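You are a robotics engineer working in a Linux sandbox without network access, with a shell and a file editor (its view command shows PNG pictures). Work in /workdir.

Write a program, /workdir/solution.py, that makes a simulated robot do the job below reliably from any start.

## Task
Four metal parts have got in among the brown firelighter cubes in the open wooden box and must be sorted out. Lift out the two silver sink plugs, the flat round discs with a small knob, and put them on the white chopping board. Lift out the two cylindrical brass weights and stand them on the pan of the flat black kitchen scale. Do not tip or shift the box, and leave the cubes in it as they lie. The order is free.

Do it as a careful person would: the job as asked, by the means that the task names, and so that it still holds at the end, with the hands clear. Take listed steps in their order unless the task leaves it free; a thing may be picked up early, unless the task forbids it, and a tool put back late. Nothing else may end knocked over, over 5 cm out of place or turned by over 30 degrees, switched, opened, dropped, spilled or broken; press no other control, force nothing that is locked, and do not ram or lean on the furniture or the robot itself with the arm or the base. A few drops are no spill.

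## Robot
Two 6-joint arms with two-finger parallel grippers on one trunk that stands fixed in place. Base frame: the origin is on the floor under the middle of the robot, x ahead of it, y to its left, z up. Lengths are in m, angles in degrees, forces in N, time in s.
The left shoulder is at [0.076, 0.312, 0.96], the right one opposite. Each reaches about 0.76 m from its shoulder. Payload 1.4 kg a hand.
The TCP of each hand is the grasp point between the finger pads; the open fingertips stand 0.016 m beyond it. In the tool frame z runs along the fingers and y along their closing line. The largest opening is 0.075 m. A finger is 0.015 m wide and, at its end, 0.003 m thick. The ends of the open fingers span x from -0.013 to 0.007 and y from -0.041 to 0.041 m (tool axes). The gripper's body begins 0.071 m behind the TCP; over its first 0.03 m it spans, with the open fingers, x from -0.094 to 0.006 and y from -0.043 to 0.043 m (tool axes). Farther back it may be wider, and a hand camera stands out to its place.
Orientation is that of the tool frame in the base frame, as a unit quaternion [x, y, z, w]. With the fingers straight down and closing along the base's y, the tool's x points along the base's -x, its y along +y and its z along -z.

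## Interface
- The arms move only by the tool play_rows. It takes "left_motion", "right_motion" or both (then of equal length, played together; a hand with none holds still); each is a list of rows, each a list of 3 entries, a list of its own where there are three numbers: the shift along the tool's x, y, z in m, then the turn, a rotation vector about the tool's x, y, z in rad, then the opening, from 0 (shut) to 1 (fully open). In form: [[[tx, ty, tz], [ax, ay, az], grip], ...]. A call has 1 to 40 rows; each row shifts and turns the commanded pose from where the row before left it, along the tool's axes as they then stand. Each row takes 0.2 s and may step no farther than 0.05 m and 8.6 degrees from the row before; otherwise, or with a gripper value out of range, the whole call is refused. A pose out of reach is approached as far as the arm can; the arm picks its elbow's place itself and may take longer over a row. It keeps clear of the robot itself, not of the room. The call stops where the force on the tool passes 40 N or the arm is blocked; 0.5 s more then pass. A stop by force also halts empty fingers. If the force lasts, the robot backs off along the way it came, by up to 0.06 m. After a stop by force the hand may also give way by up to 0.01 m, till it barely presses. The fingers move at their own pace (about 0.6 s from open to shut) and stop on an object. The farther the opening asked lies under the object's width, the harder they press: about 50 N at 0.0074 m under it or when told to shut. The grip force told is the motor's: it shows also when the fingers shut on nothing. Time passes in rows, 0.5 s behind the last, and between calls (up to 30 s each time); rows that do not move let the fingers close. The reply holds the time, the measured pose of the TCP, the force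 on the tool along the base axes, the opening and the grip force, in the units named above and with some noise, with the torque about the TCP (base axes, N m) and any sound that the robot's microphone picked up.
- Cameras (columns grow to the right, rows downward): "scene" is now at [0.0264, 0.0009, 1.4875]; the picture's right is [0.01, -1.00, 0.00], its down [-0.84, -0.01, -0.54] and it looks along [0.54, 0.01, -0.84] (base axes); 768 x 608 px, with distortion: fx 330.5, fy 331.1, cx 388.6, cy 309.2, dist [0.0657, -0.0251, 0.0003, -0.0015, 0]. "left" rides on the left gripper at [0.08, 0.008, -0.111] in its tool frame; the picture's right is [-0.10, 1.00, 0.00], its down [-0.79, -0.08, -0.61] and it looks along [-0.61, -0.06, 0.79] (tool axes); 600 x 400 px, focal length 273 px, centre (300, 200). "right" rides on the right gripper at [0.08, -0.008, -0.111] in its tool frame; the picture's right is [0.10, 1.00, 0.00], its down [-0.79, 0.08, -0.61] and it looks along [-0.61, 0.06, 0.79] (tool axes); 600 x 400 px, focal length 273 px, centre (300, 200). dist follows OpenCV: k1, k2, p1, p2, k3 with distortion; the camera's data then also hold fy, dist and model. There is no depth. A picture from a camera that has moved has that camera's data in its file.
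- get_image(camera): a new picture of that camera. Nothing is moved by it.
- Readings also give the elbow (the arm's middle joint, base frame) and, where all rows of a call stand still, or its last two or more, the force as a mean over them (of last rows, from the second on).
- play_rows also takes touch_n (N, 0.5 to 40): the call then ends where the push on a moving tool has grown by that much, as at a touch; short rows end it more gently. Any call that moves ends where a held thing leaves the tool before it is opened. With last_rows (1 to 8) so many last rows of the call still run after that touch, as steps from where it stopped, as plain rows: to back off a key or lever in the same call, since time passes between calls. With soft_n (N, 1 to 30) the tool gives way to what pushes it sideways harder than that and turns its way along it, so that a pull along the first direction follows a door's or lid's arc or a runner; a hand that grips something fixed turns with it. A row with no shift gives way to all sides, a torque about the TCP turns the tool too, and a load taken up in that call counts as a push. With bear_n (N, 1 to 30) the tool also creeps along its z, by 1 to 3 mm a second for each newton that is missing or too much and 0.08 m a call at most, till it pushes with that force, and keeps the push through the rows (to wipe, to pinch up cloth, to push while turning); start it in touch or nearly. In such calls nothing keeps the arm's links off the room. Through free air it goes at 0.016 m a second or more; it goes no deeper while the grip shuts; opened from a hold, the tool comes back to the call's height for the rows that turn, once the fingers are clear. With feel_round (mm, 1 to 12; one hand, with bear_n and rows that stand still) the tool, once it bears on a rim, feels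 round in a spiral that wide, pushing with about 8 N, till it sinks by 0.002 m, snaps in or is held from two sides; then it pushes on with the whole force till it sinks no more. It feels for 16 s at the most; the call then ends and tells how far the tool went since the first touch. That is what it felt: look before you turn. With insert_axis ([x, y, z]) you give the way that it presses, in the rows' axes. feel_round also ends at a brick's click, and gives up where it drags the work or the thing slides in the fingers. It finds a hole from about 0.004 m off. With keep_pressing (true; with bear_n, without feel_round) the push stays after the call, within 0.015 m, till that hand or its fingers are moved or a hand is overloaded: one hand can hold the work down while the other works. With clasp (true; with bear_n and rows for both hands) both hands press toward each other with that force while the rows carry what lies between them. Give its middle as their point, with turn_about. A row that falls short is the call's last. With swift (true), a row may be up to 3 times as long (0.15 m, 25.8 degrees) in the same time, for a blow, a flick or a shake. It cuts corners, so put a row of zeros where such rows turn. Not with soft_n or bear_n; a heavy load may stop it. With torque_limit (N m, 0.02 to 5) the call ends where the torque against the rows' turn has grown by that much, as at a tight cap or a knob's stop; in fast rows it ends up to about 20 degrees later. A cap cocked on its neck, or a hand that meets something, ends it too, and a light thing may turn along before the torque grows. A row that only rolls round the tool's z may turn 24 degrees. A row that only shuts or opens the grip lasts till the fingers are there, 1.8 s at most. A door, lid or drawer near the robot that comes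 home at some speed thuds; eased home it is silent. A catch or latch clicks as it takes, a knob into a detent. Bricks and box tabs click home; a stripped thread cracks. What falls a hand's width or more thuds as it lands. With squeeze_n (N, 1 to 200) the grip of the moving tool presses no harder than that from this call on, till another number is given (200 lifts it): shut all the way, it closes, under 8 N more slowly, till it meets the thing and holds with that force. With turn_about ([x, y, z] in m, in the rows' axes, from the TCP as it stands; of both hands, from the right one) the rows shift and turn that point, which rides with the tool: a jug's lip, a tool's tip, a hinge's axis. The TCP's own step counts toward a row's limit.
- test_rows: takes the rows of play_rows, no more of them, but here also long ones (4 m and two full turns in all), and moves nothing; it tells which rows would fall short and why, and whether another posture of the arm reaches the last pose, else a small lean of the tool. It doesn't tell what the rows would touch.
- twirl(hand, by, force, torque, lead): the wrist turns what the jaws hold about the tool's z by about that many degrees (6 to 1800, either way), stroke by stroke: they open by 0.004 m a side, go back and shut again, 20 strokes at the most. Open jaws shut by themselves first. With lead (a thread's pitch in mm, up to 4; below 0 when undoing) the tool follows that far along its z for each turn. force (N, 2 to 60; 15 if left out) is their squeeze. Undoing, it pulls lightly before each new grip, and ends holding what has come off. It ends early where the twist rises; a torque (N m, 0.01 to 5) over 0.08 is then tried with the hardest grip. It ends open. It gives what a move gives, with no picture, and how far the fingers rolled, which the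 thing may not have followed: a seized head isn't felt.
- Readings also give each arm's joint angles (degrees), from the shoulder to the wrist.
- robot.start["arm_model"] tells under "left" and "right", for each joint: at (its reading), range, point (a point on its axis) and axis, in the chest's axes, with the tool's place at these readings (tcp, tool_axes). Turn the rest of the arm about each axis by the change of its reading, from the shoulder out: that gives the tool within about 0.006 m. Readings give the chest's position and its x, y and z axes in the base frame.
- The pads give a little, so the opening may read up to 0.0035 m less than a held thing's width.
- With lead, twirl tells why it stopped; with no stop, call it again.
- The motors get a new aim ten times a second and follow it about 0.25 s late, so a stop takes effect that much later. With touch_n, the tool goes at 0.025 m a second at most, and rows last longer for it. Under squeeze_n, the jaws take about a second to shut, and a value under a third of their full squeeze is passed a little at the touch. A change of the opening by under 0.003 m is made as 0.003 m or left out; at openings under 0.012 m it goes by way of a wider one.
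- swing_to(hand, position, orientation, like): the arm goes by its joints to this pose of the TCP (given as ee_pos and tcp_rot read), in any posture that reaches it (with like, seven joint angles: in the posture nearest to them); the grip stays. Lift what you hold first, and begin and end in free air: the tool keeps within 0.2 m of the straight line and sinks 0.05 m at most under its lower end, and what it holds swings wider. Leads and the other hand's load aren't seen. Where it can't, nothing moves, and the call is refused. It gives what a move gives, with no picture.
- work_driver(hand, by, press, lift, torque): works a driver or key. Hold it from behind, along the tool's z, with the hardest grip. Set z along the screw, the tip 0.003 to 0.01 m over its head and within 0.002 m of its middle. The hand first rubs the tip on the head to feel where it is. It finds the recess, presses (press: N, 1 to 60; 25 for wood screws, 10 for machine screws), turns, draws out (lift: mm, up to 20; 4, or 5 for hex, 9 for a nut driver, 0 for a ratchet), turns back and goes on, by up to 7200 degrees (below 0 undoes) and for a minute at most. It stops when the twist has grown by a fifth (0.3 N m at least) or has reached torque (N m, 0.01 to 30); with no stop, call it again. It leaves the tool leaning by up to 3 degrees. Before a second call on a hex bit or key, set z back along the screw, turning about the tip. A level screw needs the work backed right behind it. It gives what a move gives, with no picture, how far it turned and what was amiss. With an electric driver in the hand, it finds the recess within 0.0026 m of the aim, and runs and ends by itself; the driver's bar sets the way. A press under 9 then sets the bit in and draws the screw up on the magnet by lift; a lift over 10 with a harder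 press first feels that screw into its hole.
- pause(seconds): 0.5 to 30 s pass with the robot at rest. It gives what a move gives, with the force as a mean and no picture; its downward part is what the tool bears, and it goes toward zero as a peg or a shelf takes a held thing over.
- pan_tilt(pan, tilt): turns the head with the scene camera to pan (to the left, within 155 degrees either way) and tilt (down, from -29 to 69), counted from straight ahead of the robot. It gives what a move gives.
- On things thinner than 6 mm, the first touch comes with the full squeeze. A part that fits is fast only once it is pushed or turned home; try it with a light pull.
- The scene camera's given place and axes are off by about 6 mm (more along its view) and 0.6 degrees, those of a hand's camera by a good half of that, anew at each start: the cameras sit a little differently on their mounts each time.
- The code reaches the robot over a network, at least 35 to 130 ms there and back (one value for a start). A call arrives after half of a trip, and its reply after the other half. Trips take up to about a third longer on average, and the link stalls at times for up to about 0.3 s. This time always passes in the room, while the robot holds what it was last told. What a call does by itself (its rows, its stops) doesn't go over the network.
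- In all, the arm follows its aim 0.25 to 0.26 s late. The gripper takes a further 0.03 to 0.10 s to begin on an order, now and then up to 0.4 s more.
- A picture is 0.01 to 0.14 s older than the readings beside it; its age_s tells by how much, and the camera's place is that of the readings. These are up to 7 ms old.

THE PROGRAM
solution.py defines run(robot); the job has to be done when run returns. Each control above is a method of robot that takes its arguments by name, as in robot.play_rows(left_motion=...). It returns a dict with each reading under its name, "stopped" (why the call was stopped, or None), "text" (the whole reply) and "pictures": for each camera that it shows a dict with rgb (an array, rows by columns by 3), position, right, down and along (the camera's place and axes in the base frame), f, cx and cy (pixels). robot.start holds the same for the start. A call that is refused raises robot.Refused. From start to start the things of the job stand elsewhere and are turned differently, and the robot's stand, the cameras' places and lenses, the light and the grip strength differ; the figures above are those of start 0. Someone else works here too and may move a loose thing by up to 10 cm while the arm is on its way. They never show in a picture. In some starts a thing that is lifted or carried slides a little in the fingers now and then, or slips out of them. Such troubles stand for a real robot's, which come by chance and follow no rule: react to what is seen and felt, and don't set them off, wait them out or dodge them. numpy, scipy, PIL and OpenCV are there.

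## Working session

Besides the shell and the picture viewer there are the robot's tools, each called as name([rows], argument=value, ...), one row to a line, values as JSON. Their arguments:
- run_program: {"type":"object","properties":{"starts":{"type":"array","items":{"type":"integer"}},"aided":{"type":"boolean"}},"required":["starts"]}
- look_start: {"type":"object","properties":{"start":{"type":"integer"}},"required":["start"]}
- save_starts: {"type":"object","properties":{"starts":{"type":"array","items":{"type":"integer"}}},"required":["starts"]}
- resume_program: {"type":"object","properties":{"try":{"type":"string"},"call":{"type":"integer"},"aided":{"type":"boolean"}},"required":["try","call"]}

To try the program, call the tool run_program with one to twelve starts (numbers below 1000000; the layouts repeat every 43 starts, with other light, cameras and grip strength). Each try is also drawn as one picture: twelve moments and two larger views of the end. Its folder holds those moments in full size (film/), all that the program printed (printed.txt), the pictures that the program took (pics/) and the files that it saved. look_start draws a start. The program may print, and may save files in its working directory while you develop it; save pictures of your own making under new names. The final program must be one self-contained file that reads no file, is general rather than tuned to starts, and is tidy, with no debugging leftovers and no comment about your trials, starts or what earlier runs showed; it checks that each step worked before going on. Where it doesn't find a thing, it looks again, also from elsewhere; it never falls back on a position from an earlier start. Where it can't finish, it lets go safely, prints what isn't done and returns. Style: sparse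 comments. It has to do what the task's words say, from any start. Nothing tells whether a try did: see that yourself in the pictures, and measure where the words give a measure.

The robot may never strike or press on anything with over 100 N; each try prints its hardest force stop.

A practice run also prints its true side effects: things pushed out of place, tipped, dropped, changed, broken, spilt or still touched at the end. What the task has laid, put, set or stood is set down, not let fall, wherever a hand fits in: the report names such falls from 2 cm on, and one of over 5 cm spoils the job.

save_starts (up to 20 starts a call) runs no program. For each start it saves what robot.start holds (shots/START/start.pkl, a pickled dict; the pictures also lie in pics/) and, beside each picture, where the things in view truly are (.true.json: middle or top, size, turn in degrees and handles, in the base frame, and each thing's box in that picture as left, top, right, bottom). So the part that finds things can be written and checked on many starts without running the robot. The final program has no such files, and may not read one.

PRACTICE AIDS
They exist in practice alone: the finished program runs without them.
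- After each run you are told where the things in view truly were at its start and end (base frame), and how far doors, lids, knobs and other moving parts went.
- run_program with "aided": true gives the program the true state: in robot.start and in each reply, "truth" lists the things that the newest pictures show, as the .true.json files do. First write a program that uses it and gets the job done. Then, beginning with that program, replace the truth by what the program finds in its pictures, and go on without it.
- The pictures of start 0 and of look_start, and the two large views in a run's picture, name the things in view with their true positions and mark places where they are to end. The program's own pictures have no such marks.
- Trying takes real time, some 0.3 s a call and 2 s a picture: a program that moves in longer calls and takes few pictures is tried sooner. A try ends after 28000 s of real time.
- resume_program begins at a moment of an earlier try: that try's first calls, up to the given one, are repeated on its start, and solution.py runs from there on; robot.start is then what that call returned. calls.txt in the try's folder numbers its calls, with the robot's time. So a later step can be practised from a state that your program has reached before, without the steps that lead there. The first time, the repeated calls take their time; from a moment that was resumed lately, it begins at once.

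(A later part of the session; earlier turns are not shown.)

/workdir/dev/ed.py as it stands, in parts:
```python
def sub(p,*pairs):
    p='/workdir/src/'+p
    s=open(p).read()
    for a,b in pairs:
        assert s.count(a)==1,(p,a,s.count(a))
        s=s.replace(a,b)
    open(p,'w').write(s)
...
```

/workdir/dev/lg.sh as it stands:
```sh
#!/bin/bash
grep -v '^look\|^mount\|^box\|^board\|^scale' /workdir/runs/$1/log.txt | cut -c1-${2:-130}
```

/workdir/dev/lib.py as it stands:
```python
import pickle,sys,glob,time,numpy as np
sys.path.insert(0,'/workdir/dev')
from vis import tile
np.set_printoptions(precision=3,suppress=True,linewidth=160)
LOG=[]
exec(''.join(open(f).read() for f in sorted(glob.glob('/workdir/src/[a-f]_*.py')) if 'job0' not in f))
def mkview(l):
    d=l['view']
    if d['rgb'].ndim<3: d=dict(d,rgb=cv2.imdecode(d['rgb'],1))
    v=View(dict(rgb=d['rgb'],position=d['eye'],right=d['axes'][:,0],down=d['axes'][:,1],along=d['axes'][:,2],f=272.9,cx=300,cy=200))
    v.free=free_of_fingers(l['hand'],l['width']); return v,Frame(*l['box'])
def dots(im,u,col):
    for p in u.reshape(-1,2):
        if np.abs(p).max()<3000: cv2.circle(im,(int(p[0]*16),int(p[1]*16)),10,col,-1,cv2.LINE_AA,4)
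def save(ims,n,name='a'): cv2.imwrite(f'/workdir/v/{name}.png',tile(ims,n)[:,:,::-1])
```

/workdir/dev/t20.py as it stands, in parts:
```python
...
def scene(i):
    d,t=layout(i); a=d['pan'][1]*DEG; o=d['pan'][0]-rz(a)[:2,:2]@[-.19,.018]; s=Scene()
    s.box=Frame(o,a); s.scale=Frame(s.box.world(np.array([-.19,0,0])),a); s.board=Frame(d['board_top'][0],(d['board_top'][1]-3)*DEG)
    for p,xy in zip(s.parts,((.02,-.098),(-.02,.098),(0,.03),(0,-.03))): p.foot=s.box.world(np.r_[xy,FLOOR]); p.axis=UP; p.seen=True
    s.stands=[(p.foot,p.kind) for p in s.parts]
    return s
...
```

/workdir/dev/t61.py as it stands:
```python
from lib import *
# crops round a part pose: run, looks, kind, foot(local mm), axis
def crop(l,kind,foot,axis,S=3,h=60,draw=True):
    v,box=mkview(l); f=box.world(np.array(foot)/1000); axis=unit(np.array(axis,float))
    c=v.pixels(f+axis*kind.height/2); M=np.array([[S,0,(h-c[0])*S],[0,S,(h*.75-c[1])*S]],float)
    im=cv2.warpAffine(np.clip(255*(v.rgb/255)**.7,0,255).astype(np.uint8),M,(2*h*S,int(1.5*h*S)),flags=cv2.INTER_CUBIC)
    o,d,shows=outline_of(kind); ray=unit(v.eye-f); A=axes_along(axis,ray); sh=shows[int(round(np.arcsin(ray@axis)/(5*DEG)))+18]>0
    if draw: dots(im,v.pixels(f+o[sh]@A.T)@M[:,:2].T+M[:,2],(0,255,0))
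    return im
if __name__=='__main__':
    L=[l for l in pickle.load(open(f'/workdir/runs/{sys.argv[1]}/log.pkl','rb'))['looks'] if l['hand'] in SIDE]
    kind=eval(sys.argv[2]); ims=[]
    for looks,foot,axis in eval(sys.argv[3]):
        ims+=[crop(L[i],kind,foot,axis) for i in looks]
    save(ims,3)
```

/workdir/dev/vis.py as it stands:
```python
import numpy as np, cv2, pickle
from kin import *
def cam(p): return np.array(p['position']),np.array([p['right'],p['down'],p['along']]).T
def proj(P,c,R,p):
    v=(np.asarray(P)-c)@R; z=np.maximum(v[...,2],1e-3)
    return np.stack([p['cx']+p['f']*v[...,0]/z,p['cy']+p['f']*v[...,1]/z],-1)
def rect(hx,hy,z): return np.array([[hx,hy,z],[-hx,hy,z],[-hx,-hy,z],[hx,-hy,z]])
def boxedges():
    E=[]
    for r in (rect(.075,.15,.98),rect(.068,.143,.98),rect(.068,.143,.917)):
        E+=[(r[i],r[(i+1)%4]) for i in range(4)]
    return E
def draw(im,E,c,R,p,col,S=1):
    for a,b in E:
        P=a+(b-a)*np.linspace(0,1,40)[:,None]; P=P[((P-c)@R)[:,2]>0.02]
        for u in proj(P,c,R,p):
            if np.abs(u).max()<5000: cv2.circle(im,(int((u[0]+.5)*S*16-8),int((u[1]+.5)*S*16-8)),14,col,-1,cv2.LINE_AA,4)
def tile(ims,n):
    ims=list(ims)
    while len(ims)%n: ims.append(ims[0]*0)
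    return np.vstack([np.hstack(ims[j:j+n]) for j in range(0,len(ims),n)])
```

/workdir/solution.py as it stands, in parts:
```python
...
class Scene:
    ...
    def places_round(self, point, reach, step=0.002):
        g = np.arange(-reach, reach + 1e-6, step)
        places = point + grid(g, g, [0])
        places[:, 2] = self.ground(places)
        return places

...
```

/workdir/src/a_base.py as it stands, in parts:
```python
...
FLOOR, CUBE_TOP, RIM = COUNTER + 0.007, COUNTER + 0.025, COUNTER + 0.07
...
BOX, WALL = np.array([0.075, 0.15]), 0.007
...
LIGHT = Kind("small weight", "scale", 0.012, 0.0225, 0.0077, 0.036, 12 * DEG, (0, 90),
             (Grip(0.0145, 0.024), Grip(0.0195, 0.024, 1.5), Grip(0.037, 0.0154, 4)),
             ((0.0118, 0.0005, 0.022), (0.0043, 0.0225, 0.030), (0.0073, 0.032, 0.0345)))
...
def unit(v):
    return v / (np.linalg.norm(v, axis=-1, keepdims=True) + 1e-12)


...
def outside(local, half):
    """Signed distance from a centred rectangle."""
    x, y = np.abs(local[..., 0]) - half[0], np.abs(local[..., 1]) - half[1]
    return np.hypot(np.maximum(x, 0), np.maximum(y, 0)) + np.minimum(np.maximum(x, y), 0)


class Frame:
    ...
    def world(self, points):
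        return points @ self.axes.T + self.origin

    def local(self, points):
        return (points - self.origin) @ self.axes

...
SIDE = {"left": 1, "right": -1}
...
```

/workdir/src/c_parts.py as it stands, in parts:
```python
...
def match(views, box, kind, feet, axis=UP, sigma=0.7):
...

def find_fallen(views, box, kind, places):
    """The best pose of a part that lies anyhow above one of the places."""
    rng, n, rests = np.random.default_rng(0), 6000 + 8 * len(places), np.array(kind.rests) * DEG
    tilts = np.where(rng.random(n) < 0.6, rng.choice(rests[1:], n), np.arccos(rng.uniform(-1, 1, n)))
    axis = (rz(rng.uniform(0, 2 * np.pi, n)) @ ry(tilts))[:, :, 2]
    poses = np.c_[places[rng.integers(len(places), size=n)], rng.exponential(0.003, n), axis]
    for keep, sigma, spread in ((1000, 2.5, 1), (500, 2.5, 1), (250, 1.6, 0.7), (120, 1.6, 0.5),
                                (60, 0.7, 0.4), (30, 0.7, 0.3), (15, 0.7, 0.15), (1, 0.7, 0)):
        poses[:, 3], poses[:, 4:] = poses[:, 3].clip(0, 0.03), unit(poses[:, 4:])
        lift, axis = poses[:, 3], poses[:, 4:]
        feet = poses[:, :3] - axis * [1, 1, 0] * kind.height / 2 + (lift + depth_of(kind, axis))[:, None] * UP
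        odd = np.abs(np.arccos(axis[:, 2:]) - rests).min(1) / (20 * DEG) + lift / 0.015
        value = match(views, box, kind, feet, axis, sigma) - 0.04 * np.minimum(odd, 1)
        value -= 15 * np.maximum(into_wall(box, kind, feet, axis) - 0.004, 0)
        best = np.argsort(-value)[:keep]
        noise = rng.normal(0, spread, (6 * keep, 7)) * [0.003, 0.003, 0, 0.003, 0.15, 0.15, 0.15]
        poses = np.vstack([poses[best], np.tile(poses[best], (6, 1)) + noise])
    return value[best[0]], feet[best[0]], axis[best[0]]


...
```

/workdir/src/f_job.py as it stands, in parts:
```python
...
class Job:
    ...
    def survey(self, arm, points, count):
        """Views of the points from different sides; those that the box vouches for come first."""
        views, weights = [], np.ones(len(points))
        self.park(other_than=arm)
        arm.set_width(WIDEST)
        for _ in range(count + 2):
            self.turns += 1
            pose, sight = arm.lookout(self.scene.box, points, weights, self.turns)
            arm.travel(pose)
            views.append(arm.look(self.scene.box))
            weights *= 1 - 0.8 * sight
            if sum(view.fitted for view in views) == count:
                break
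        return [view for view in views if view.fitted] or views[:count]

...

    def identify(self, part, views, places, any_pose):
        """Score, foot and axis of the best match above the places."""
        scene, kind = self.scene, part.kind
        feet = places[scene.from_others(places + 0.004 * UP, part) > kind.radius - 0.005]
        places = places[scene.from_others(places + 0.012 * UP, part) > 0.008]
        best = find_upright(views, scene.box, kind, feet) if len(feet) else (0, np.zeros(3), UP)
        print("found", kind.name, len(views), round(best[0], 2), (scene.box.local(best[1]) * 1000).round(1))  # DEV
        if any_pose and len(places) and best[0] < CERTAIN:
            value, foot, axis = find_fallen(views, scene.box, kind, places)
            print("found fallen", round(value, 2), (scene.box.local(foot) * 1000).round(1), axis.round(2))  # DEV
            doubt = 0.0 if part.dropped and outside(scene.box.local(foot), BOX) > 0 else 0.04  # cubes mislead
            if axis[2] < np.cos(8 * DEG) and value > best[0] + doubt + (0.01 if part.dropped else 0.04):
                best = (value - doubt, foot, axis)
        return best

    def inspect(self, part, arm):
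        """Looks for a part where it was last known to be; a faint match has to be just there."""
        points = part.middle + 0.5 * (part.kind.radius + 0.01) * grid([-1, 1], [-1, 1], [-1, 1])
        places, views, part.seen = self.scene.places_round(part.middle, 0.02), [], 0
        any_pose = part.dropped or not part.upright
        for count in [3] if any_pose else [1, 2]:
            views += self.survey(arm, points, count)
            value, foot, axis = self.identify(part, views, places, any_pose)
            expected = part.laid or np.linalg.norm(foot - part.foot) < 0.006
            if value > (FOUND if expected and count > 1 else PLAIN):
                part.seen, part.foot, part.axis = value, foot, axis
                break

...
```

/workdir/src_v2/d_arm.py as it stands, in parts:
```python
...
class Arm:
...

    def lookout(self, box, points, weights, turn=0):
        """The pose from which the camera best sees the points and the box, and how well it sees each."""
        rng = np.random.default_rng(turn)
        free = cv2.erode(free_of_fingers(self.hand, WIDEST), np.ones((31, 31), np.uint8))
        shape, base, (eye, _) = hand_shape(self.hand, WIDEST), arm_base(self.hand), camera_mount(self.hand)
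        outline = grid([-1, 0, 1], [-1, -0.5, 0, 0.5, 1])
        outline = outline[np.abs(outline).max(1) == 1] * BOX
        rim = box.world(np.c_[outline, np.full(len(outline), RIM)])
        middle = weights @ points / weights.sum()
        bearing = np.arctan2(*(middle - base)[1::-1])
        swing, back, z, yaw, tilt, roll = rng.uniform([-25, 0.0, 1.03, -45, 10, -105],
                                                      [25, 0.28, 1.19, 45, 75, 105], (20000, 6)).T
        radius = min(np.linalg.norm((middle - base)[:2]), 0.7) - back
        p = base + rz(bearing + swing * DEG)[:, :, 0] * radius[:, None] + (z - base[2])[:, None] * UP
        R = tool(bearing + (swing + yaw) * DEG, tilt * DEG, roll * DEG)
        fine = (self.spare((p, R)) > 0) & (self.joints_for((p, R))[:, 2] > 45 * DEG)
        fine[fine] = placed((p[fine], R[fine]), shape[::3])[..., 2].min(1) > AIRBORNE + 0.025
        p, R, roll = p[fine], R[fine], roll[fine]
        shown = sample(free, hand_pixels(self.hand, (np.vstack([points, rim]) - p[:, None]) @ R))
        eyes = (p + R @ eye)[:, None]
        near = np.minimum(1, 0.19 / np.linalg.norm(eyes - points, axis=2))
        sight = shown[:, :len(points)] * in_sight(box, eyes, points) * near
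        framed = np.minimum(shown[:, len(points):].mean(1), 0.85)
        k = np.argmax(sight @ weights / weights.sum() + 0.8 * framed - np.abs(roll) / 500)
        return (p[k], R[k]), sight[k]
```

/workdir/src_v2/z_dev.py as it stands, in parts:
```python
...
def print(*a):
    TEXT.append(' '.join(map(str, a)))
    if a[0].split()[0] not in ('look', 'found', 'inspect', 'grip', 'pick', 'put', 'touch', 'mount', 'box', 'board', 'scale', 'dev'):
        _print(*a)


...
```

resume_program(try="021_start21", call=213, aided=true)

```text
start 21: the program ran to its end; ended at 1415 s after 491 calls; force stops 0; side effects: sink drain2 plug tipped; weight200 tipped; weight100 tipped; sink drain2 plug was dropped, not set down; weight200 was dropped, not set down; plug was let fall 10 cm into its place; picture: runs/042_start21/film.png
truly, at the start (base frame, m): plug middle [0.456, 0.228, 0.93], turned 90.0 degrees; chopping board top [0.642, -0.163, 0.919], turned -86.0 degrees; plug middle [0.496, 0.032, 0.93], turned 90.0 degrees; two hundred gram weight middle [0.476, 0.1, 0.94], turned 90.0 degrees; kitchen scale pan top [0.666, 0.112, 0.928], turned 180.0 degrees; hundred gram weight middle [0.476, 0.16, 0.935], turned 90.0 degrees; firelighter cube middle [0.431, 0.1, 0.926], turned 90.0 degrees; kindling box middle [0.476, 0.13, 0.945], turned -180.0 degrees; firelighter cube middle [0.521, 0.23, 0.926], turned 90.0 degrees; firelighter cube middle [0.521, 0.16, 0.926], turned 90.0 degrees; kitchen scale tare button middle [0.611, 0.216, 0.929], slid to -0.0 (shut 0.0, open 0.002); chopping board middle [0.642, -0.163, 0.914], turned -89.0 degrees; kitchen scale middle [0.666, 0.13, 0.919], turned 180.0 degrees; island chest top drawer middle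 [0.66, -0.116, 0.785], slid to 0.0 (shut 0.0, open 0.44)
truly, at the end (base frame, m): plug middle [0.541, -0.108, 0.932], turned 58.0 degrees; chopping board top [0.642, -0.163, 0.919], turned -86.0 degrees; plug middle [0.492, 0.052, 0.934], turned -107.0 degrees; kitchen scale pan top [0.666, 0.112, 0.928], turned -180.0 degrees; hundred gram weight middle [0.655, 0.09, 0.94], turned -160.0 degrees; firelighter cube middle [0.515, 0.228, 0.926], turned 89.0 degrees; kindling box middle [0.464, 0.129, 0.945], turned 178.0 degrees; firelighter cube middle [0.514, 0.158, 0.926], turned 88.0 degrees; firelighter cube middle [0.422, 0.1, 0.926], turned 89.0 degrees; kitchen scale tare button middle [0.611, 0.216, 0.929], slid to -0.0 (shut 0.0, open 0.002)
truly, parts that move: kitchen scale tare button slides from 0 (shut) to 2 (open) mm: -0 at the start, -0 to -0 on the way, -0 at the end; island chest top drawer slides from 0 (shut) to 440 (open) mm: 0 at the start, 0 to 0 on the way, 0 at the end; island chest second drawer slides from 0 (shut) to 440 (open) mm: 0 at the start, 0 to 0 on the way, 0 at the end
The plug has to be tried again: there is no room for the hand.
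The small weight has to be tried again: it is no longer where it was.
The small weight has to be tried again: it is no longer where it was.
The small weight has to be tried again: it is no longer where it was.
The small weight has to be tried again: it is no longer where it was.
The small weight has to be tried again: it is no longer where it was.
The small weight has to be tried again: it is no longer where it was.
The large weight has to be tried again: it is no longer where it was.
The large weight has to be tried again: it is no longer where it was.
The large weight has to be tried again: it is not in the fingers.
Not done: a plug is not on the board.
Not done: a large weight is not on the scale.
Not done: a small weight is not on the scale.
```

```bash
cd /workdir; bash dev/lg.sh 041_start16 210 | grep -v "^dev park\|^dev changes\|^found [pls]" | head -40; echo -----; bash dev/lg.sh 042_start21 230 | grep -v "^dev park\|^dev changes\|^found [pls]\|^dev parts" | head -70
```

```text
found fallen 0.23 [  22.4 -234.   938.1] [-0.62 -0.31 -0.72]
found fallen 0.21 [214.3 -49.6 939.8] [ 0.68 -0.73  0.01]
dev truth [('plug', [0.55, -0.07, 0.923], 0), ('plug', [0.43, -0.11, 0.927], 139), ('two ', [0.467, 0.1, 0.94], 0), ('hund', [0.647, 0.077, 0.94], 90)]
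dev parts [('plug', 0.23, ([0.546, -0.061, 0.923], [0.0, 0.0, 1.0])), ('plug', 0.23, ([0.432, -0.101, 0.929], [-0.62, -0.31, -0.72])), ('large', 0.29, ([0.462, 0.108, 0.94], [0.0, 0.0, 1.0])), ('small', 0.21, (
pick plug right (0.018, 0) 30 13.2 11 [0. 1. 0.]
grip [-0.2 -0.4 -1.2] 0.0196 [ 0.6 -0.1 -0.1]
put right 30 40.5 11 [ 0.51  -0.288  0.919  0.     0.     1.   ]
touch [ 2.1  0.  -2.5] 15.7
dev truth [('plug', [0.512, -0.296, 0.932], 0), ('plug', [0.43, -0.11, 0.927], 139), ('two ', [0.467, 0.1, 0.94], 0), ('hund', [0.647, 0.077, 0.94], 90)]
dev parts [('plug', 0.21, ([0.511, -0.291, 0.932], [0.0, 0.0, 1.0])), ('plug', 0.23, ([0.432, -0.101, 0.929], [-0.62, -0.31, -0.72])), ('large', 0.29, ([0.462, 0.108, 0.94], [0.0, 0.0, 1.0])), ('small', 0.21, (
pick large weight left (0.016, 0) 34 3.0 11 [ 5. -2.  0.]
grip [-0.7  0.3 -0.9] 0.0297 [-0.3  0.6 -0.6]
put left 34 26.4 10 [0.575 0.136 0.928 0.    0.    1.   ]
touch [ 6.2 -2.6 -0.5] 9.6
dev truth [('plug', [0.512, -0.296, 0.932], 0), ('plug', [0.43, -0.11, 0.927], 139), ('two ', [0.581, 0.124, 0.951], 0), ('hund', [0.647, 0.077, 0.94], 90)]
dev parts [('plug', 0.21, ([0.511, -0.291, 0.932], [0.0, 0.0, 1.0])), ('plug', 0.23, ([0.432, -0.101, 0.929], [-0.62, -0.31, -0.72])), ('large', 0.15, ([0.579, 0.132, 0.95], [0.0, 0.0, 1.0])), ('small', 0.21, (
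found fallen 0.12 [  22.3 -241.9  937.2] [-0.62 -0.28 -0.74]
The plug has to be tried again: it is no longer where it was.
found fallen 0.19 [  22.2 -234.8  937.3] [-0.61 -0.3  -0.73]
dev truth [('plug', [0.512, -0.296, 0.932], 0), ('plug', [0.43, -0.11, 0.927], 139), ('two ', [0.581, 0.124, 0.951], 0), ('hund', [0.647, 0.077, 0.94], 90)]
dev parts [('plug', 0.21, ([0.511, -0.291, 0.932], [0.0, 0.0, 1.0])), ('plug', 0.19, ([0.432, -0.101, 0.928], [-0.61, -0.3, -0.73])), ('large', 0.15, ([0.579, 0.132, 0.95], [0.0, 0.0, 1.0])), ('small', 0.21, ([
found fallen 0.13 [  22.3 -241.8  937.2] [-0.56 -0.34 -0.75]
pick plug left (0.004, -90) 90 19.3 12 [ 0.8 -7.6 -0.3]
grip [-0.7  0.7 -0.1] 0.0062 [-0.3  1.4  1.5]
put left 68 11.8 12 [ 0.603 -0.168  0.919  0.     0.     1.   ]
touch [ 2.1 -2.  -3.5] 13.4
dev truth [('plug', [0.512, -0.296, 0.932], 0), ('plug', [0.597, -0.182, 0.932], 0), ('two ', [0.581, 0.124, 0.951], 0), ('hund', [0.647, 0.077, 0.94], 90)]
dev parts [('plug', 0.21, ([0.511, -0.291, 0.932], [0.0, 0.0, 1.0])), ('plug', 0.2, ([0.593, -0.172, 0.932], [0.0, 0.0, 1.0])), ('large', 0.15, ([0.579, 0.132, 0.95], [0.0, 0.0, 1.0])), ('small', 0.21, ([0.643,
found fallen 0.27 [229.6 -66.5 939.8] [0.11 0.99 0.04]
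The small weight has to be tried again: it is no longer where it was.
found fallen 0.12 [233.5 -70.2 939.8] [-0.03  1.    0.02]
dev truth [('plug', [0.512, -0.296, 0.932], 0), ('plug', [0.597, -0.182, 0.932], 0), ('two ', [0.581, 0.124, 0.951], 0), ('hund', [0.647, 0.077, 0.94], 90)]
dev parts [('plug', 0.21, ([0.511, -0.291, 0.932], [0.0, 0.0, 1.0])), ('plug', 0.2, ([0.593, -0.172, 0.932], [0.0, 0.0, 1.0])), ('large', 0.15, ([0.579, 0.132, 0.95], [0.0, 0.0, 1.0])), ('small', 0.12, ([0.649,
found fallen 0.15 [219.9 -67.8 942.6] [0.21 0.98 0.  ]
pick small weight left (0.037, 0) 93 14.4 10 [-9.3  1.8  2.5]
grip [ 1.3 -1.3  0.8] 0.0143 [ 1.1 -1.1  0.6]
put left 66 9.1 10 [0.635 0.164 0.928 0.    0.    1.   ]
touch [ 2.5 -0.8  1.3] 10.5
dev truth [('plug', [0.512, -0.296, 0.932], 0), ('plug', [0.597, -0.182, 0.932], 0), ('two ', [0.581, 0.124, 0.951], 0), ('hund', [0.64, 0.139, 0.946], 0)]
dev parts [('plug', 0.21, ([0.511, -0.291, 0.932], [0.0, 0.0, 1.0])), ('plug', 0.2, ([0.593, -0.172, 0.932], [0.0, 0.0, 1.0])), ('large', 0.15, ([0.579, 0.132, 0.95], [0.0, 0.0, 1.0])), ('small', 0.15, ([0.642,
-----
found fallen 0.49 [ 22.4 -71.7 945. ] [ 0.6  -0.38 -0.71]
found fallen 0.24 [171.1  34.5 941.5] [ 0.96 -0.27 -0.08]
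found fallen 0.12 [ 41.4  90.1 932.5] [ 0.01  1.   -0.01]
dev truth [('plug', [0.45, 0.228, 0.93], 0), ('plug', [0.492, 0.052, 0.934], 138), ('hund', [0.656, 0.149, 0.94], 90)]
pick plug left (0.018, 0) 34 9.4 11 [ 0. -1.  0.]
grip [ 0.8 -0.1 -0. ] 0.0198 [ 1.4 -0.3  0.2]
put left 50 17.4 11 [ 0.528 -0.105  0.919  0.     0.     1.   ]
touch [ 1.2 -1.4  2.2] 11.1
found fallen 0.11 [ 41.9  91.6 932.7] [-0.02  1.    0.01]
dev truth [('plug', [0.541, -0.108, 0.932], 0), ('plug', [0.492, 0.052, 0.934], 138), ('hund', [0.656, 0.149, 0.94], 90)]
found fallen 0.45 [ 21.2 -74.8 944.4] [ 0.64 -0.24 -0.73]
The plug has to be tried again: there is no room for the hand.
found fallen 0.47 [ 24.1 -71.9 944.4] [ 0.56 -0.34 -0.75]
found fallen 0.11 [ 40.7  87.5 933.6] [ 0.02  1.   -0.05]
dev truth [('plug', [0.541, -0.108, 0.932], 0), ('plug', [0.492, 0.052, 0.934], 138), ('hund', [0.656, 0.149, 0.94], 90)]
found fallen 0.24 [174.3  33.3 940. ] [ 0.91 -0.42  0.03]
pick small weight left (0.0145, 0) 129 4.8 10 [ 2.2 -3.9  0.4]
grip [ 0.3 -0.1  1.3] 0.0231 [-0.2  0.2  1.4]
put left 126 5.0 10 [ 0.623  0.112  0.94   0.574 -0.819  0.   ]
touch [ 3.  -0.6  1.4] 5.0
found fallen 0.25 [171.1 -14.6 940. ] [ 0.58 -0.81  0.03]
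found fallen 0.18 [134.1   8.3 945.3] [ 0.81 -0.59 -0.06]
dev truth [('plug', [0.541, -0.108, 0.932], 0), ('plug', [0.492, 0.052, 0.934], 138), ('hund', [0.646, 0.093, 0.94], 90)]
found fallen 0.18 [174.2 -25.  940.6] [ 0.69  0.73 -0.03]
The small weight has to be tried again: it is no longer where it was.
found fallen 0.2 [169.9 -15.2 940.1] [ 0.56 -0.83 -0.  ]
dev truth [('plug', [0.541, -0.108, 0.932], 0), ('plug', [0.492, 0.052, 0.934], 138), ('hund', [0.646, 0.093, 0.94], 90)]
found fallen 0.22 [171.5 -26.4 942.5] [ 0.55  0.83 -0.12]
The small weight has to be tried again: it is no longer where it was.
found fallen 0.24 [171.1 -16.5 939.9] [ 0.6  -0.8   0.02]
dev truth [('plug', [0.541, -0.108, 0.932], 0), ('plug', [0.492, 0.052, 0.934], 138), ('two ', [0.56, 0.11, 0.939], 44), ('hund', [0.646, 0.093, 0.94], 90)]
found fallen 0.18 [169.8 -29.  945.2] [ 0.6   0.75 -0.26]
The small weight has to be tried again: it is no longer where it was.
found fallen 0.24 [170.  -14.4 941.7] [ 0.53 -0.85  0.01]
dev truth [('plug', [0.541, -0.108, 0.932], 0), ('plug', [0.492, 0.052, 0.934], 138), ('hund', [0.646, 0.093, 0.94], 90)]
found fallen 0.19 [179.  -22.6 940. ] [ 0.64  0.77 -0.01]
The small weight has to be tried again: it is no longer where it was.
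found fallen 0.26 [172.3 -18.3 939.8] [ 0.68 -0.73  0.03]
dev truth [('plug', [0.541, -0.108, 0.932], 0), ('plug', [0.492, 0.052, 0.934], 138), ('two ', [0.56, 0.11, 0.939], 44), ('hund', [0.646, 0.093, 0.94], 90)]
found fallen 0.17 [172.2 -27.6 943.2] [ 0.66  0.74 -0.16]
The small weight has to be tried again: it is no longer where it was.
found fallen 0.23 [169.2 -15.3 940.6] [ 0.59 -0.81 -0.01]
dev truth [('plug', [0.541, -0.108, 0.932], 0), ('plug', [0.492, 0.052, 0.934], 138), ('hund', [0.646, 0.093, 0.94], 90)]
found fallen 0.21 [171.7 -25.6 941.5] [ 0.48  0.88 -0.06]
The small weight has to be tried again: it is no longer where it was.
found fallen 0.2 [173.6 -16.7 939.8] [ 0.63 -0.78  0.02]
dev truth [('plug', [0.541, -0.108, 0.932], 0), ('plug', [0.492, 0.052, 0.934], 138), ('two ', [0.56, 0.11, 0.939], 44), ('hund', [0.646, 0.093, 0.94], 90)]
found fallen 0.2 [156.1  -6.5 943.3] [ 0.7  -0.71 -0.  ]
The large weight has to be tried again: it is no longer where it was.
found fallen 0.17 [156.3 -10.9 943.3] [ 0.77 -0.64  0.  ]
dev truth [('plug', [0.541, -0.108, 0.932], 0), ('plug', [0.492, 0.052, 0.934], 138), ('two ', [0.56, 0.11, 0.939], 44), ('hund', [0.646, 0.093, 0.94], 90)]
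found fallen 0.14 [200.6   3.1 943.8] [-0.68 -0.73  0.  ]
The large weight has to be tried again: it is no longer where it was.
found fallen 0.17 [154.5  -8.3 944.3] [ 0.78 -0.62 -0.04]
dev truth [('plug', [0.541, -0.108, 0.932], 0), ('plug', [0.492, 0.052, 0.934], 138), ('two ', [0.56, 0.11, 0.939], 44), ('hund', [0.646, 0.093, 0.94], 90)]
found fallen 0.12 [154.9  -8.4 943.9] [ 0.78 -0.63 -0.02]
pick large weight left (0.016, 0) 137 5.7 10 [ 0.3 -0.3 -0.1]
grip [ 1.3 -0.1 -0.1] 0.0 [-2.4  0.6 -3.2]
The large weight has to be tried again: it is not in the fingers.
found fallen 0.14 [151.1 -16.8 958. ] [ 0.87 -0.04 -0.5 ]
found fallen 0.19 [186.3 -18.  939.8] [ 0.41 -0.91  0.01]
dev truth [('plug', [0.541, -0.108, 0.932], 0), ('plug', [0.492, 0.052, 0.934], 138), ('two ', [0.56, 0.11, 0.939], 44), ('hund', [0.655, 0.09, 0.94], 90)]
found fallen 0.35 [ 23.2 -72.8 943.8] [ 0.58 -0.3  -0.76]
dev truth [('plug', [0.541, -0.108, 0.932], 0), ('plug', [0.492, 0.052, 0.934], 138), ('hund', [0.655, 0.09, 0.94], 90)]
found fallen 0.39 [ 23.2 -72.7 943.4] [ 0.58 -0.29 -0.76]
dev truth [('plug', [0.541, -0.108, 0.932], 0), ('plug', [0.492, 0.052, 0.934], 138), ('two ', [0.56, 0.11, 0.939], 44), ('hund', [0.655, 0.09, 0.94], 90)]
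Not done: a plug is not on the board.
Not done: a large weight is not on the scale.
Not done: a small weight is not on the scale.
```

```bash
cd /workdir/dev; cat > t66.py <<'E'
from lib import *
from t61 import crop
run='042_start21'
L=[l for l in pickle.load(open(f'/workdir/runs/{run}/log.pkl','rb'))['looks'] if l['hand'] in SIDE]
n=0; marks=[]
for line in open(f'/workdir/runs/{run}/log.txt'):
    if line.startswith('look'): n+=1
    if line.startswith('found fallen'): marks.append((n,line.strip()))
class S0(Scene):
    def __init__(s,box,z): s.box=box; s.z=z
    def ground(s,p): return np.where(outside(s.box.local(p),BOX)<0,FLOOR,s.z)
ims=[]
for n,line in marks[8:16]:
    ls=L[n-3:n]; vb=[mkview(l) for l in ls]; box=vb[0][1]; views=[v for v,_ in vb]
    rng=np.random.default_rng(0)
    P=np.r_[box.world(np.array([171,-15,940])/1000),0.58,-0.81,0][None]
    for sp,sg in ((1.5,2.5),(1,1.6),(.5,.7),(.3,.7),(.1,.7)):
        P=np.vstack([P,P[rng.integers(len(P),size=800)]+rng.normal(0,sp,(800,6))*[.003,.003,.0005,.08,.08,.01]]); P[:,3:]=unit(P[:,3:])
        v=match(views,box,LIGHT,P[:,:3],P[:,3:],sg); P=P[np.argsort(-v)[:30]]
    print(n,ls[0]['hand'],line,'| near the known:',round(v.max(),2),(box.local(P[0,:3])*1000).round(1),P[0,3:].round(2))
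    if len(ims)<9 and 'fallen 0.18 [134' not in line: ims+=[crop(l,LIGHT,box.local(P[0,:3])*1000,P[0,3:],S=4,h=40) for l in ls]
save(ims,3)
E
python t66.py
```

```text
47 left found fallen 0.25 [171.1 -14.6 940. ] [ 0.58 -0.81  0.03] | near the known: 0.26 [169.2 -13.2 940.8] [ 0.58 -0.81  0.01]
50 left found fallen 0.18 [134.1   8.3 945.3] [ 0.81 -0.59 -0.06] | near the known: 0.23 [170.5 -17.5 940.3] [ 0.6  -0.8   0.02]
53 right found fallen 0.18 [174.2 -25.  940.6] [ 0.69  0.73 -0.03] | near the known: 0.1 [171.3 -15.5 939.5] [ 0.59 -0.81 -0.  ]
56 left found fallen 0.2 [169.9 -15.2 940.1] [ 0.56 -0.83 -0.  ] | near the known: 0.2 [169.9 -15.5 939.4] [ 0.57 -0.82 -0.02]
59 right found fallen 0.22 [171.5 -26.4 942.5] [ 0.55  0.83 -0.12] | near the known: 0.16 [175.4  -7.9 939.7] [ 0.52 -0.85 -0.01]
62 left found fallen 0.24 [171.1 -16.5 939.9] [ 0.6  -0.8   0.02] | near the known: 0.24 [169.3 -15.8 940.6] [ 0.61 -0.8   0.01]
65 right found fallen 0.18 [169.8 -29.  945.2] [ 0.6   0.75 -0.26] | near the known: 0.15 [166.3 -21.7 941.6] [ 0.63 -0.77 -0.  ]
68 left found fallen 0.24 [170.  -14.4 941.7] [ 0.53 -0.85  0.01] | near the known: 0.25 [170.5 -15.3 941.1] [ 0.54 -0.84  0.01]
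```

View /workdir/v/a.png

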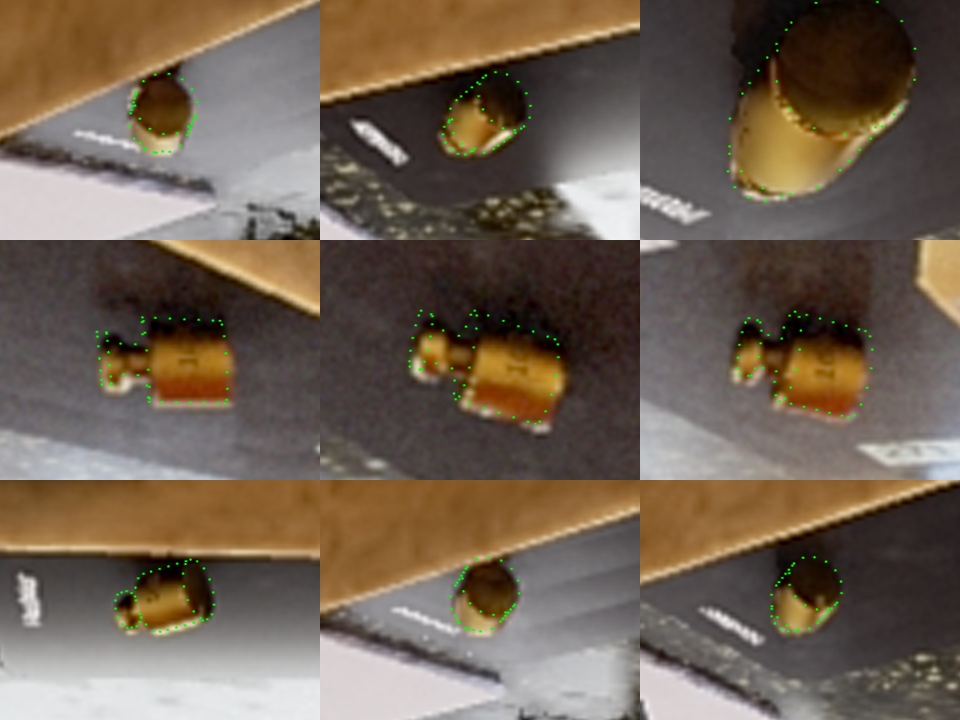

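```bash
cd /workdir; python - <<'E'
import sys; sys.path.insert(0,'dev')
from ed import *
sub('c_parts.py',('''def find_fallen(views, box, kind, places):
    """The best pose of a part that lies anyhow above one of the places."""''','''def find_fallen(views, box, kind, places, hint=np.zeros(3)):
    """The best pose of a part that lies anyhow above one of the places; an axis like the hint is favoured."""'''),
("best = np.argsort(-value)[:keep]","best = np.argsort(-value - 0.1 * np.maximum(axis @ hint, 0) ** 2)[:keep]"))
sub('f_job.py',("""            value, foot, axis = find_fallen(views, scene.box, kind, places)
""","""            value, foot, axis = find_fallen(views, scene.box, kind, places, hint)
"""),
("def identify(self, part, views, places, any_pose):","def identify(self, part, views, places, any_pose, hint=np.zeros(3)):"),
("""        places, views, part.seen = self.scene.places_round(part.middle, 0.02), [], 0
        any_pose = part.dropped or not part.upright
""","""        any_pose, hint = part.dropped or not part.upright, part.axis * (part.seen > 0)
        places, views, part.seen = self.scene.places_round(part.middle, 0.02), [], 0
"""),
("self.identify(part, views, places, any_pose)\n","self.identify(part, views, places, any_pose, hint)\n"),
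("arm.lookout(self.scene.box, points, weights, self.turns)","arm.lookout(self.scene.box, points, weights, views, self.turns)"))
sub('d_arm.py',("def lookout(self, box, points, weights, turn=0):","def lookout(self, box, points, weights, earlier, turn):"),
("""        k = np.argmax(sight @ weights / weights.sum() + 0.8 * framed - np.abs(roll) / 500)
""","""        alike = sum(np.exp(-((eyes[:, 0] - view.eye) ** 2).sum(1) / 0.07**2) for view in earlier)
        k = np.argmax(sight @ weights / weights.sum() + 0.8 * framed - np.abs(roll) / 500 - 0.15 * alike)
"""))
E
src/mk.sh; cat dev/exp7.py >> solution.py; python -c "import solution"
```

```text
(no output)
```

resume_program(try="021_start21", call=213, aided=true)

```text
start 21: the program ran to its end; ended at 1169 s after 409 calls; force stops 0; side effects: sink drain2 plug tipped; weight200 tipped; weight100 tipped; sink drain2 plug was dropped, not set down; weight200 was dropped, not set down; plug was let fall 10 cm into its place; picture: runs/043_start21/film.png
truly, at the start (base frame, m): plug middle [0.456, 0.228, 0.93], turned 90.0 degrees; chopping board top [0.642, -0.163, 0.919], turned -86.0 degrees; plug middle [0.496, 0.032, 0.93], turned 90.0 degrees; two hundred gram weight middle [0.476, 0.1, 0.94], turned 90.0 degrees; kitchen scale pan top [0.666, 0.112, 0.928], turned 180.0 degrees; hundred gram weight middle [0.476, 0.16, 0.935], turned 90.0 degrees; firelighter cube middle [0.431, 0.1, 0.926], turned 90.0 degrees; kindling box middle [0.476, 0.13, 0.945], turned -180.0 degrees; firelighter cube middle [0.521, 0.23, 0.926], turned 90.0 degrees; firelighter cube middle [0.521, 0.16, 0.926], turned 90.0 degrees; kitchen scale tare button middle [0.611, 0.216, 0.929], slid to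 -0.0 (shut 0.0, open 0.002); chopping board middle [0.642, -0.163, 0.914], turned -89.0 degrees; kitchen scale middle [0.666, 0.13, 0.919], turned 180.0 degrees; island chest top drawer middle [0.66, -0.116, 0.785], slid to 0.0 (shut 0.0, open 0.44)
truly, at the end (base frame, m): plug middle [0.537, -0.112, 0.932], turned 58.0 degrees; chopping board top [0.642, -0.163, 0.919], turned -86.0 degrees; plug middle [0.492, 0.052, 0.934], turned -107.0 degrees; kitchen scale pan top [0.666, 0.112, 0.928], turned 180.0 degrees; hundred gram weight middle [0.665, 0.193, 0.94], turned 53.0 degrees; firelighter cube middle [0.515, 0.228, 0.926], turned 89.0 degrees; kindling box middle [0.464, 0.129, 0.945], turned 178.0 degrees; firelighter cube middle [0.513, 0.158, 0.926], turned 88.0 degrees; firelighter cube middle [0.422, 0.1, 0.926], turned 89.0 degrees; kitchen scale tare button middle [0.611, 0.216, 0.929], slid to -0.0 (shut 0.0, open 0.002)
truly, parts that move: kitchen scale tare button slides from 0 (shut) to 2 (open) mm: -0 at the start, -0 to -0 on the way, -0 at the end; island chest top drawer slides from 0 (shut) to 440 (open) mm: 0 at the start, 0 to 0 on the way, 0 at the end; island chest second drawer slides from 0 (shut) to 440 (open) mm: 0 at the start, 0 to 0 on the way, 0 at the end
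The small weight has to be tried again: it is not in the fingers.
The large weight has to be tried again: it is not in the fingers.
The large weight has to be tried again: it is no longer where it was.
The large weight has to be tried again: it is no longer where it was.
The large weight has to be tried again: it is not in the fingers.
Not done: a plug is not on the board.
Not done: a large weight is not on the scale.
Not done: a small weight is not on the scale.
```

resume_program(try="021_start17", call=254, aided=true)

```text
start 17: the program ran to its end; ended at 1155 s after 495 calls; force stops 0; side effects: weight100 tipped; sink drain2 plug was dropped, not set down; plug was let fall 7 cm into its place; picture: runs/044_start17/film.png
truly, at the start (base frame, m): plug middle [0.47, 0.238, 0.93], turned 90.0 degrees; chopping board top [0.752, -0.206, 0.919], turned 5.0 degrees; plug middle [0.51, 0.042, 0.93], turned 90.0 degrees; two hundred gram weight middle [0.49, 0.11, 0.94], turned 90.0 degrees; kitchen scale pan top [0.68, 0.122, 0.928], turned -180.0 degrees; hundred gram weight middle [0.49, 0.17, 0.935], turned 90.0 degrees; firelighter cube middle [0.535, 0.24, 0.926], turned 90.0 degrees; kindling box middle [0.49, 0.14, 0.945], turned -180.0 degrees; firelighter cube middle [0.535, 0.17, 0.926], turned 90.0 degrees; kitchen scale tare button middle [0.625, 0.226, 0.929], slid to -0.0 (shut 0.0, open 0.002); kitchen scale middle [0.68, 0.14, 0.919], turned -180.0 degrees
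truly, at the end (base frame, m): plug middle [0.696, -0.26, 0.932], turned 36.0 degrees; chopping board top [0.752, -0.206, 0.919], turned 4.0 degrees; plug middle [0.673, -0.086, 0.932], turned 108.0 degrees; two hundred gram weight middle [0.649, 0.133, 0.951], turned 72.0 degrees; kitchen scale pan top [0.68, 0.122, 0.928], turned -180.0 degrees; hundred gram weight middle [0.667, 0.089, 0.94], turned -36.0 degrees; firelighter cube middle [0.535, 0.264, 0.926], turned 70.0 degrees; firelighter cube middle [0.537, 0.211, 0.926], turned 99.0 degrees; kindling box middle [0.49, 0.14, 0.945], turned 180.0 degrees; firelighter cube middle [0.445, 0.11, 0.926], turned 90.0 degrees
truly, parts that move: kitchen scale tare button slides from 0 (shut) to 2 (open) mm: -0 at the start, -0 to -0 on the way, -0 at the end; island chest top drawer slides from 0 (shut) to 440 (open) mm: 0 at the start, 0 to 0 on the way, 0 at the end; island chest second drawer slides from 0 (shut) to 440 (open) mm: 0 at the start, 0 to 0 on the way, 0 at the end
Not done: a small weight is not on the scale.
```

```bash
cd /workdir; bash dev/lg.sh 044_start17 170 | grep -v "^dev park\|^dev changes\|^found [pls]\|^dev parts" | tail -42; echo -----; bash dev/lg.sh 043_start21 170 | grep -v "^dev park\|^dev changes\|^found [pls]\|^dev parts" | sed -n 9,34p
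```

```text
found fallen 0.16 [ 40.7 -25.3 929.2] [ 0.9  -0.44 -0.01]
found fallen 0.2 [ 63.8 -35.3 929.5] [-0.91  0.42  0.01]
dev truth [('plug', [0.486, 0.219, 0.93], 0), ('plug', [0.673, -0.086, 0.932], 0), ('two ', [0.503, 0.108, 0.94], 0), ('hund', [0.536, 0.113, 0.929], 90)]
pick large weight left (0.016, 0) 40 8.4 11 [-2. -0.  0.]
grip [-0.4  0.5 -1.8] 0.0299 [-0.6  0.3 -1.7]
put left 40 21.9 10 [0.648 0.127 0.928 0.    0.    1.   ]
touch [ 2.1 -0.6 -1.7] 7.4
dev truth [('plug', [0.486, 0.219, 0.93], 0), ('plug', [0.673, -0.086, 0.932], 0), ('two ', [0.649, 0.133, 0.951], 0), ('hund', [0.536, 0.113, 0.929], 90)]
pick plug left (0.018, 0) 36 11.9 11 [ 5.  -2.5  0. ]
grip [ 0.7 -0.4 -0.1] 0.0194 [ 0.8 -0.4  0. ]
put left 40 14.7 11 [ 0.52  -0.109  0.91   0.     0.     1.   ]
touch [-0.7 -2.   2.6] 17.6
dev truth [('plug', [0.517, -0.1, 0.923], 0), ('plug', [0.673, -0.086, 0.932], 0), ('two ', [0.649, 0.133, 0.951], 0), ('hund', [0.536, 0.113, 0.929], 90)]
pick plug right (0.018, 0) 44 30.2 11 [-1. -3.  0.]
grip [-0.8 -0.6  0.2] 0.0191 [-0.7 -0.4  0.2]
put right 44 34.7 11 [ 0.693 -0.27   0.919  0.     0.     1.   ]
touch [1.5 0.8 0.1] 9.6
dev truth [('plug', [0.696, -0.26, 0.932], 0), ('plug', [0.673, -0.086, 0.932], 0), ('two ', [0.649, 0.133, 0.951], 0), ('hund', [0.536, 0.113, 0.929], 90)]
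found fallen 0.25 [ 62.4 -32.7 928.8] [-0.96  0.24  0.12]
pick small weight right (0.037, 0) -39 7.2 11 [-2.4 -0.7  1.3]
grip [ 0.4  0.1 -0.7] 0.0144 [-0.2 -0.6  0.1]
put right 58 4.6 13 [0.678 0.082 0.928 0.    0.    1.   ]
touch [1.  0.9 0.5] 7.1
found fallen 0.11 [168.8 -22.2 943.6] [ 0.37 -0.92 -0.09]
found fallen 0.13 [ 40.2 110.3 929.2] [ 0.35  0.94 -0.  ]
dev truth [('plug', [0.696, -0.26, 0.932], 0), ('plug', [0.673, -0.086, 0.932], 0), ('two ', [0.649, 0.133, 0.951], 0), ('hund', [0.667, 0.089, 0.94], 90)]
found fallen 0.08 [157.1  -2.2 942.7] [ 0.85 -0.51 -0.1 ]
found fallen 0.1 [ 48.6  64.9 929.4] [-0.18  0.98 -0.03]
dev truth [('plug', [0.696, -0.26, 0.932], 0), ('plug', [0.673, -0.086, 0.932], 0), ('two ', [0.649, 0.133, 0.951], 0), ('hund', [0.667, 0.089, 0.94], 90)]
found fallen 0.1 [179.  -39.6 940.9] [ 0.97 -0.24 -0.04]
found fallen 0.12 [ 40.7 110.2 928.8] [0.29 0.96 0.05]
dev truth [('plug', [0.696, -0.26, 0.932], 0), ('plug', [0.673, -0.086, 0.932], 0), ('two ', [0.649, 0.133, 0.951], 0), ('hund', [0.667, 0.089, 0.94], 90)]
found fallen 0.07 [137.5 -21.  944.2] [ 0.63 -0.78 -0.03]
found fallen 0.12 [ 39.6 109.3 930.4] [ 0.41  0.91 -0.03]
dev truth [('plug', [0.696, -0.26, 0.932], 0), ('plug', [0.673, -0.086, 0.932], 0), ('two ', [0.649, 0.133, 0.951], 0), ('hund', [0.667, 0.089, 0.94], 90)]
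found fallen 0.13 [208.4 -31.1 940.8] [ 0.93 -0.37 -0.01]
found fallen 0.11 [ 38.9 111.  930.7] [ 0.38  0.93 -0.  ]
dev truth [('plug', [0.696, -0.26, 0.932], 0), ('plug', [0.673, -0.086, 0.932], 0), ('two ', [0.649, 0.133, 0.951], 0), ('hund', [0.667, 0.089, 0.94], 90)]
found fallen 0.09 [164.1 -30.8 940.7] [ 0.81 -0.59 -0.04]
found fallen 0.14 [ 39.1 109.1 932.1] [ 0.41  0.91 -0.06]
dev truth [('plug', [0.673, -0.086, 0.932], 0), ('two ', [0.649, 0.133, 0.951], 0), ('hund', [0.667, 0.089, 0.94], 90)]
Not done: a small weight is not on the scale.
-----
found fallen 0.12 [ 44.9  84.7 932.3] [-0.05  1.    0.01]
dev truth [('plug', [0.537, -0.112, 0.932], 0), ('plug', [0.492, 0.052, 0.934], 138), ('two ', [0.56, 0.11, 0.939], 43), ('hund', [0.656, 0.149, 0.94], 90)]
found fallen 0.25 [174.5  31.3 939.8] [ 0.93 -0.37  0.03]
pick small weight left (0.037, 0) 137 11.8 10 [-1.1 -0.3 -1.2]
grip [1.2 0.7 0.7] 0.0 [1.4 0.6 0.3]
The small weight has to be tried again: it is not in the fingers.
found fallen 0.03 [174.6  30.4 939.9] [-0.15  0.99 -0.01]
found fallen 0.14 [168.4  77.3 944. ] [ 0.98 -0.19 -0.02]
found fallen 0.2 [189.1  71.5 939.8] [ 0.97 -0.23  0.02]
found fallen 0.15 [170.1  76.7 944.3] [ 0.97 -0.23 -0.04]
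found fallen 0.14 [195.6  70.8 943.2] [ 0.94 -0.29 -0.16]
found fallen 0.09 [ 26.1  31.4 934. ] [ 0.99 -0.09 -0.06]
found fallen 0.1 [ 33.2  32.6 928.9] [ 0.99 -0.16  0.03]
dev truth [('plug', [0.537, -0.112, 0.932], 0), ('plug', [0.492, 0.052, 0.934], 138), ('hund', [0.668, 0.194, 0.94], 90)]
found fallen 0.14 [168.   80.1 943.7] [ 0.96 -0.28 -0.02]
pick large weight left (0.016, 0) 135 5.8 10 [-2.3  2.3 -0.1]
grip [ 2.7 -0.2  1.4] 0.0231 [-1.2  0.9 -0.8]
The large weight has to be tried again: it is not in the fingers.
found fallen 0.14 [165.5 118.5 943.3] [ 0.31 -0.95  0.01]
dev truth [('plug', [0.537, -0.112, 0.932], 0), ('plug', [0.492, 0.052, 0.934], 138), ('hund', [0.669, 0.196, 0.94], 90)]
found fallen 0.1 [158.  118.9 948.9] [ 0.37 -0.93 -0.06]
The large weight has to be tried again: it is no longer where it was.
found fallen 0.15 [167.7 116.8 943.9] [ 0.32 -0.95 -0.  ]
dev truth [('plug', [0.537, -0.112, 0.932], 0), ('plug', [0.492, 0.052, 0.934], 138), ('hund', [0.669, 0.196, 0.94], 90)]
found fallen 0.09 [167.8 117.5 943.3] [ 0.33 -0.94  0.03]
The large weight has to be tried again: it is no longer where it was.
```

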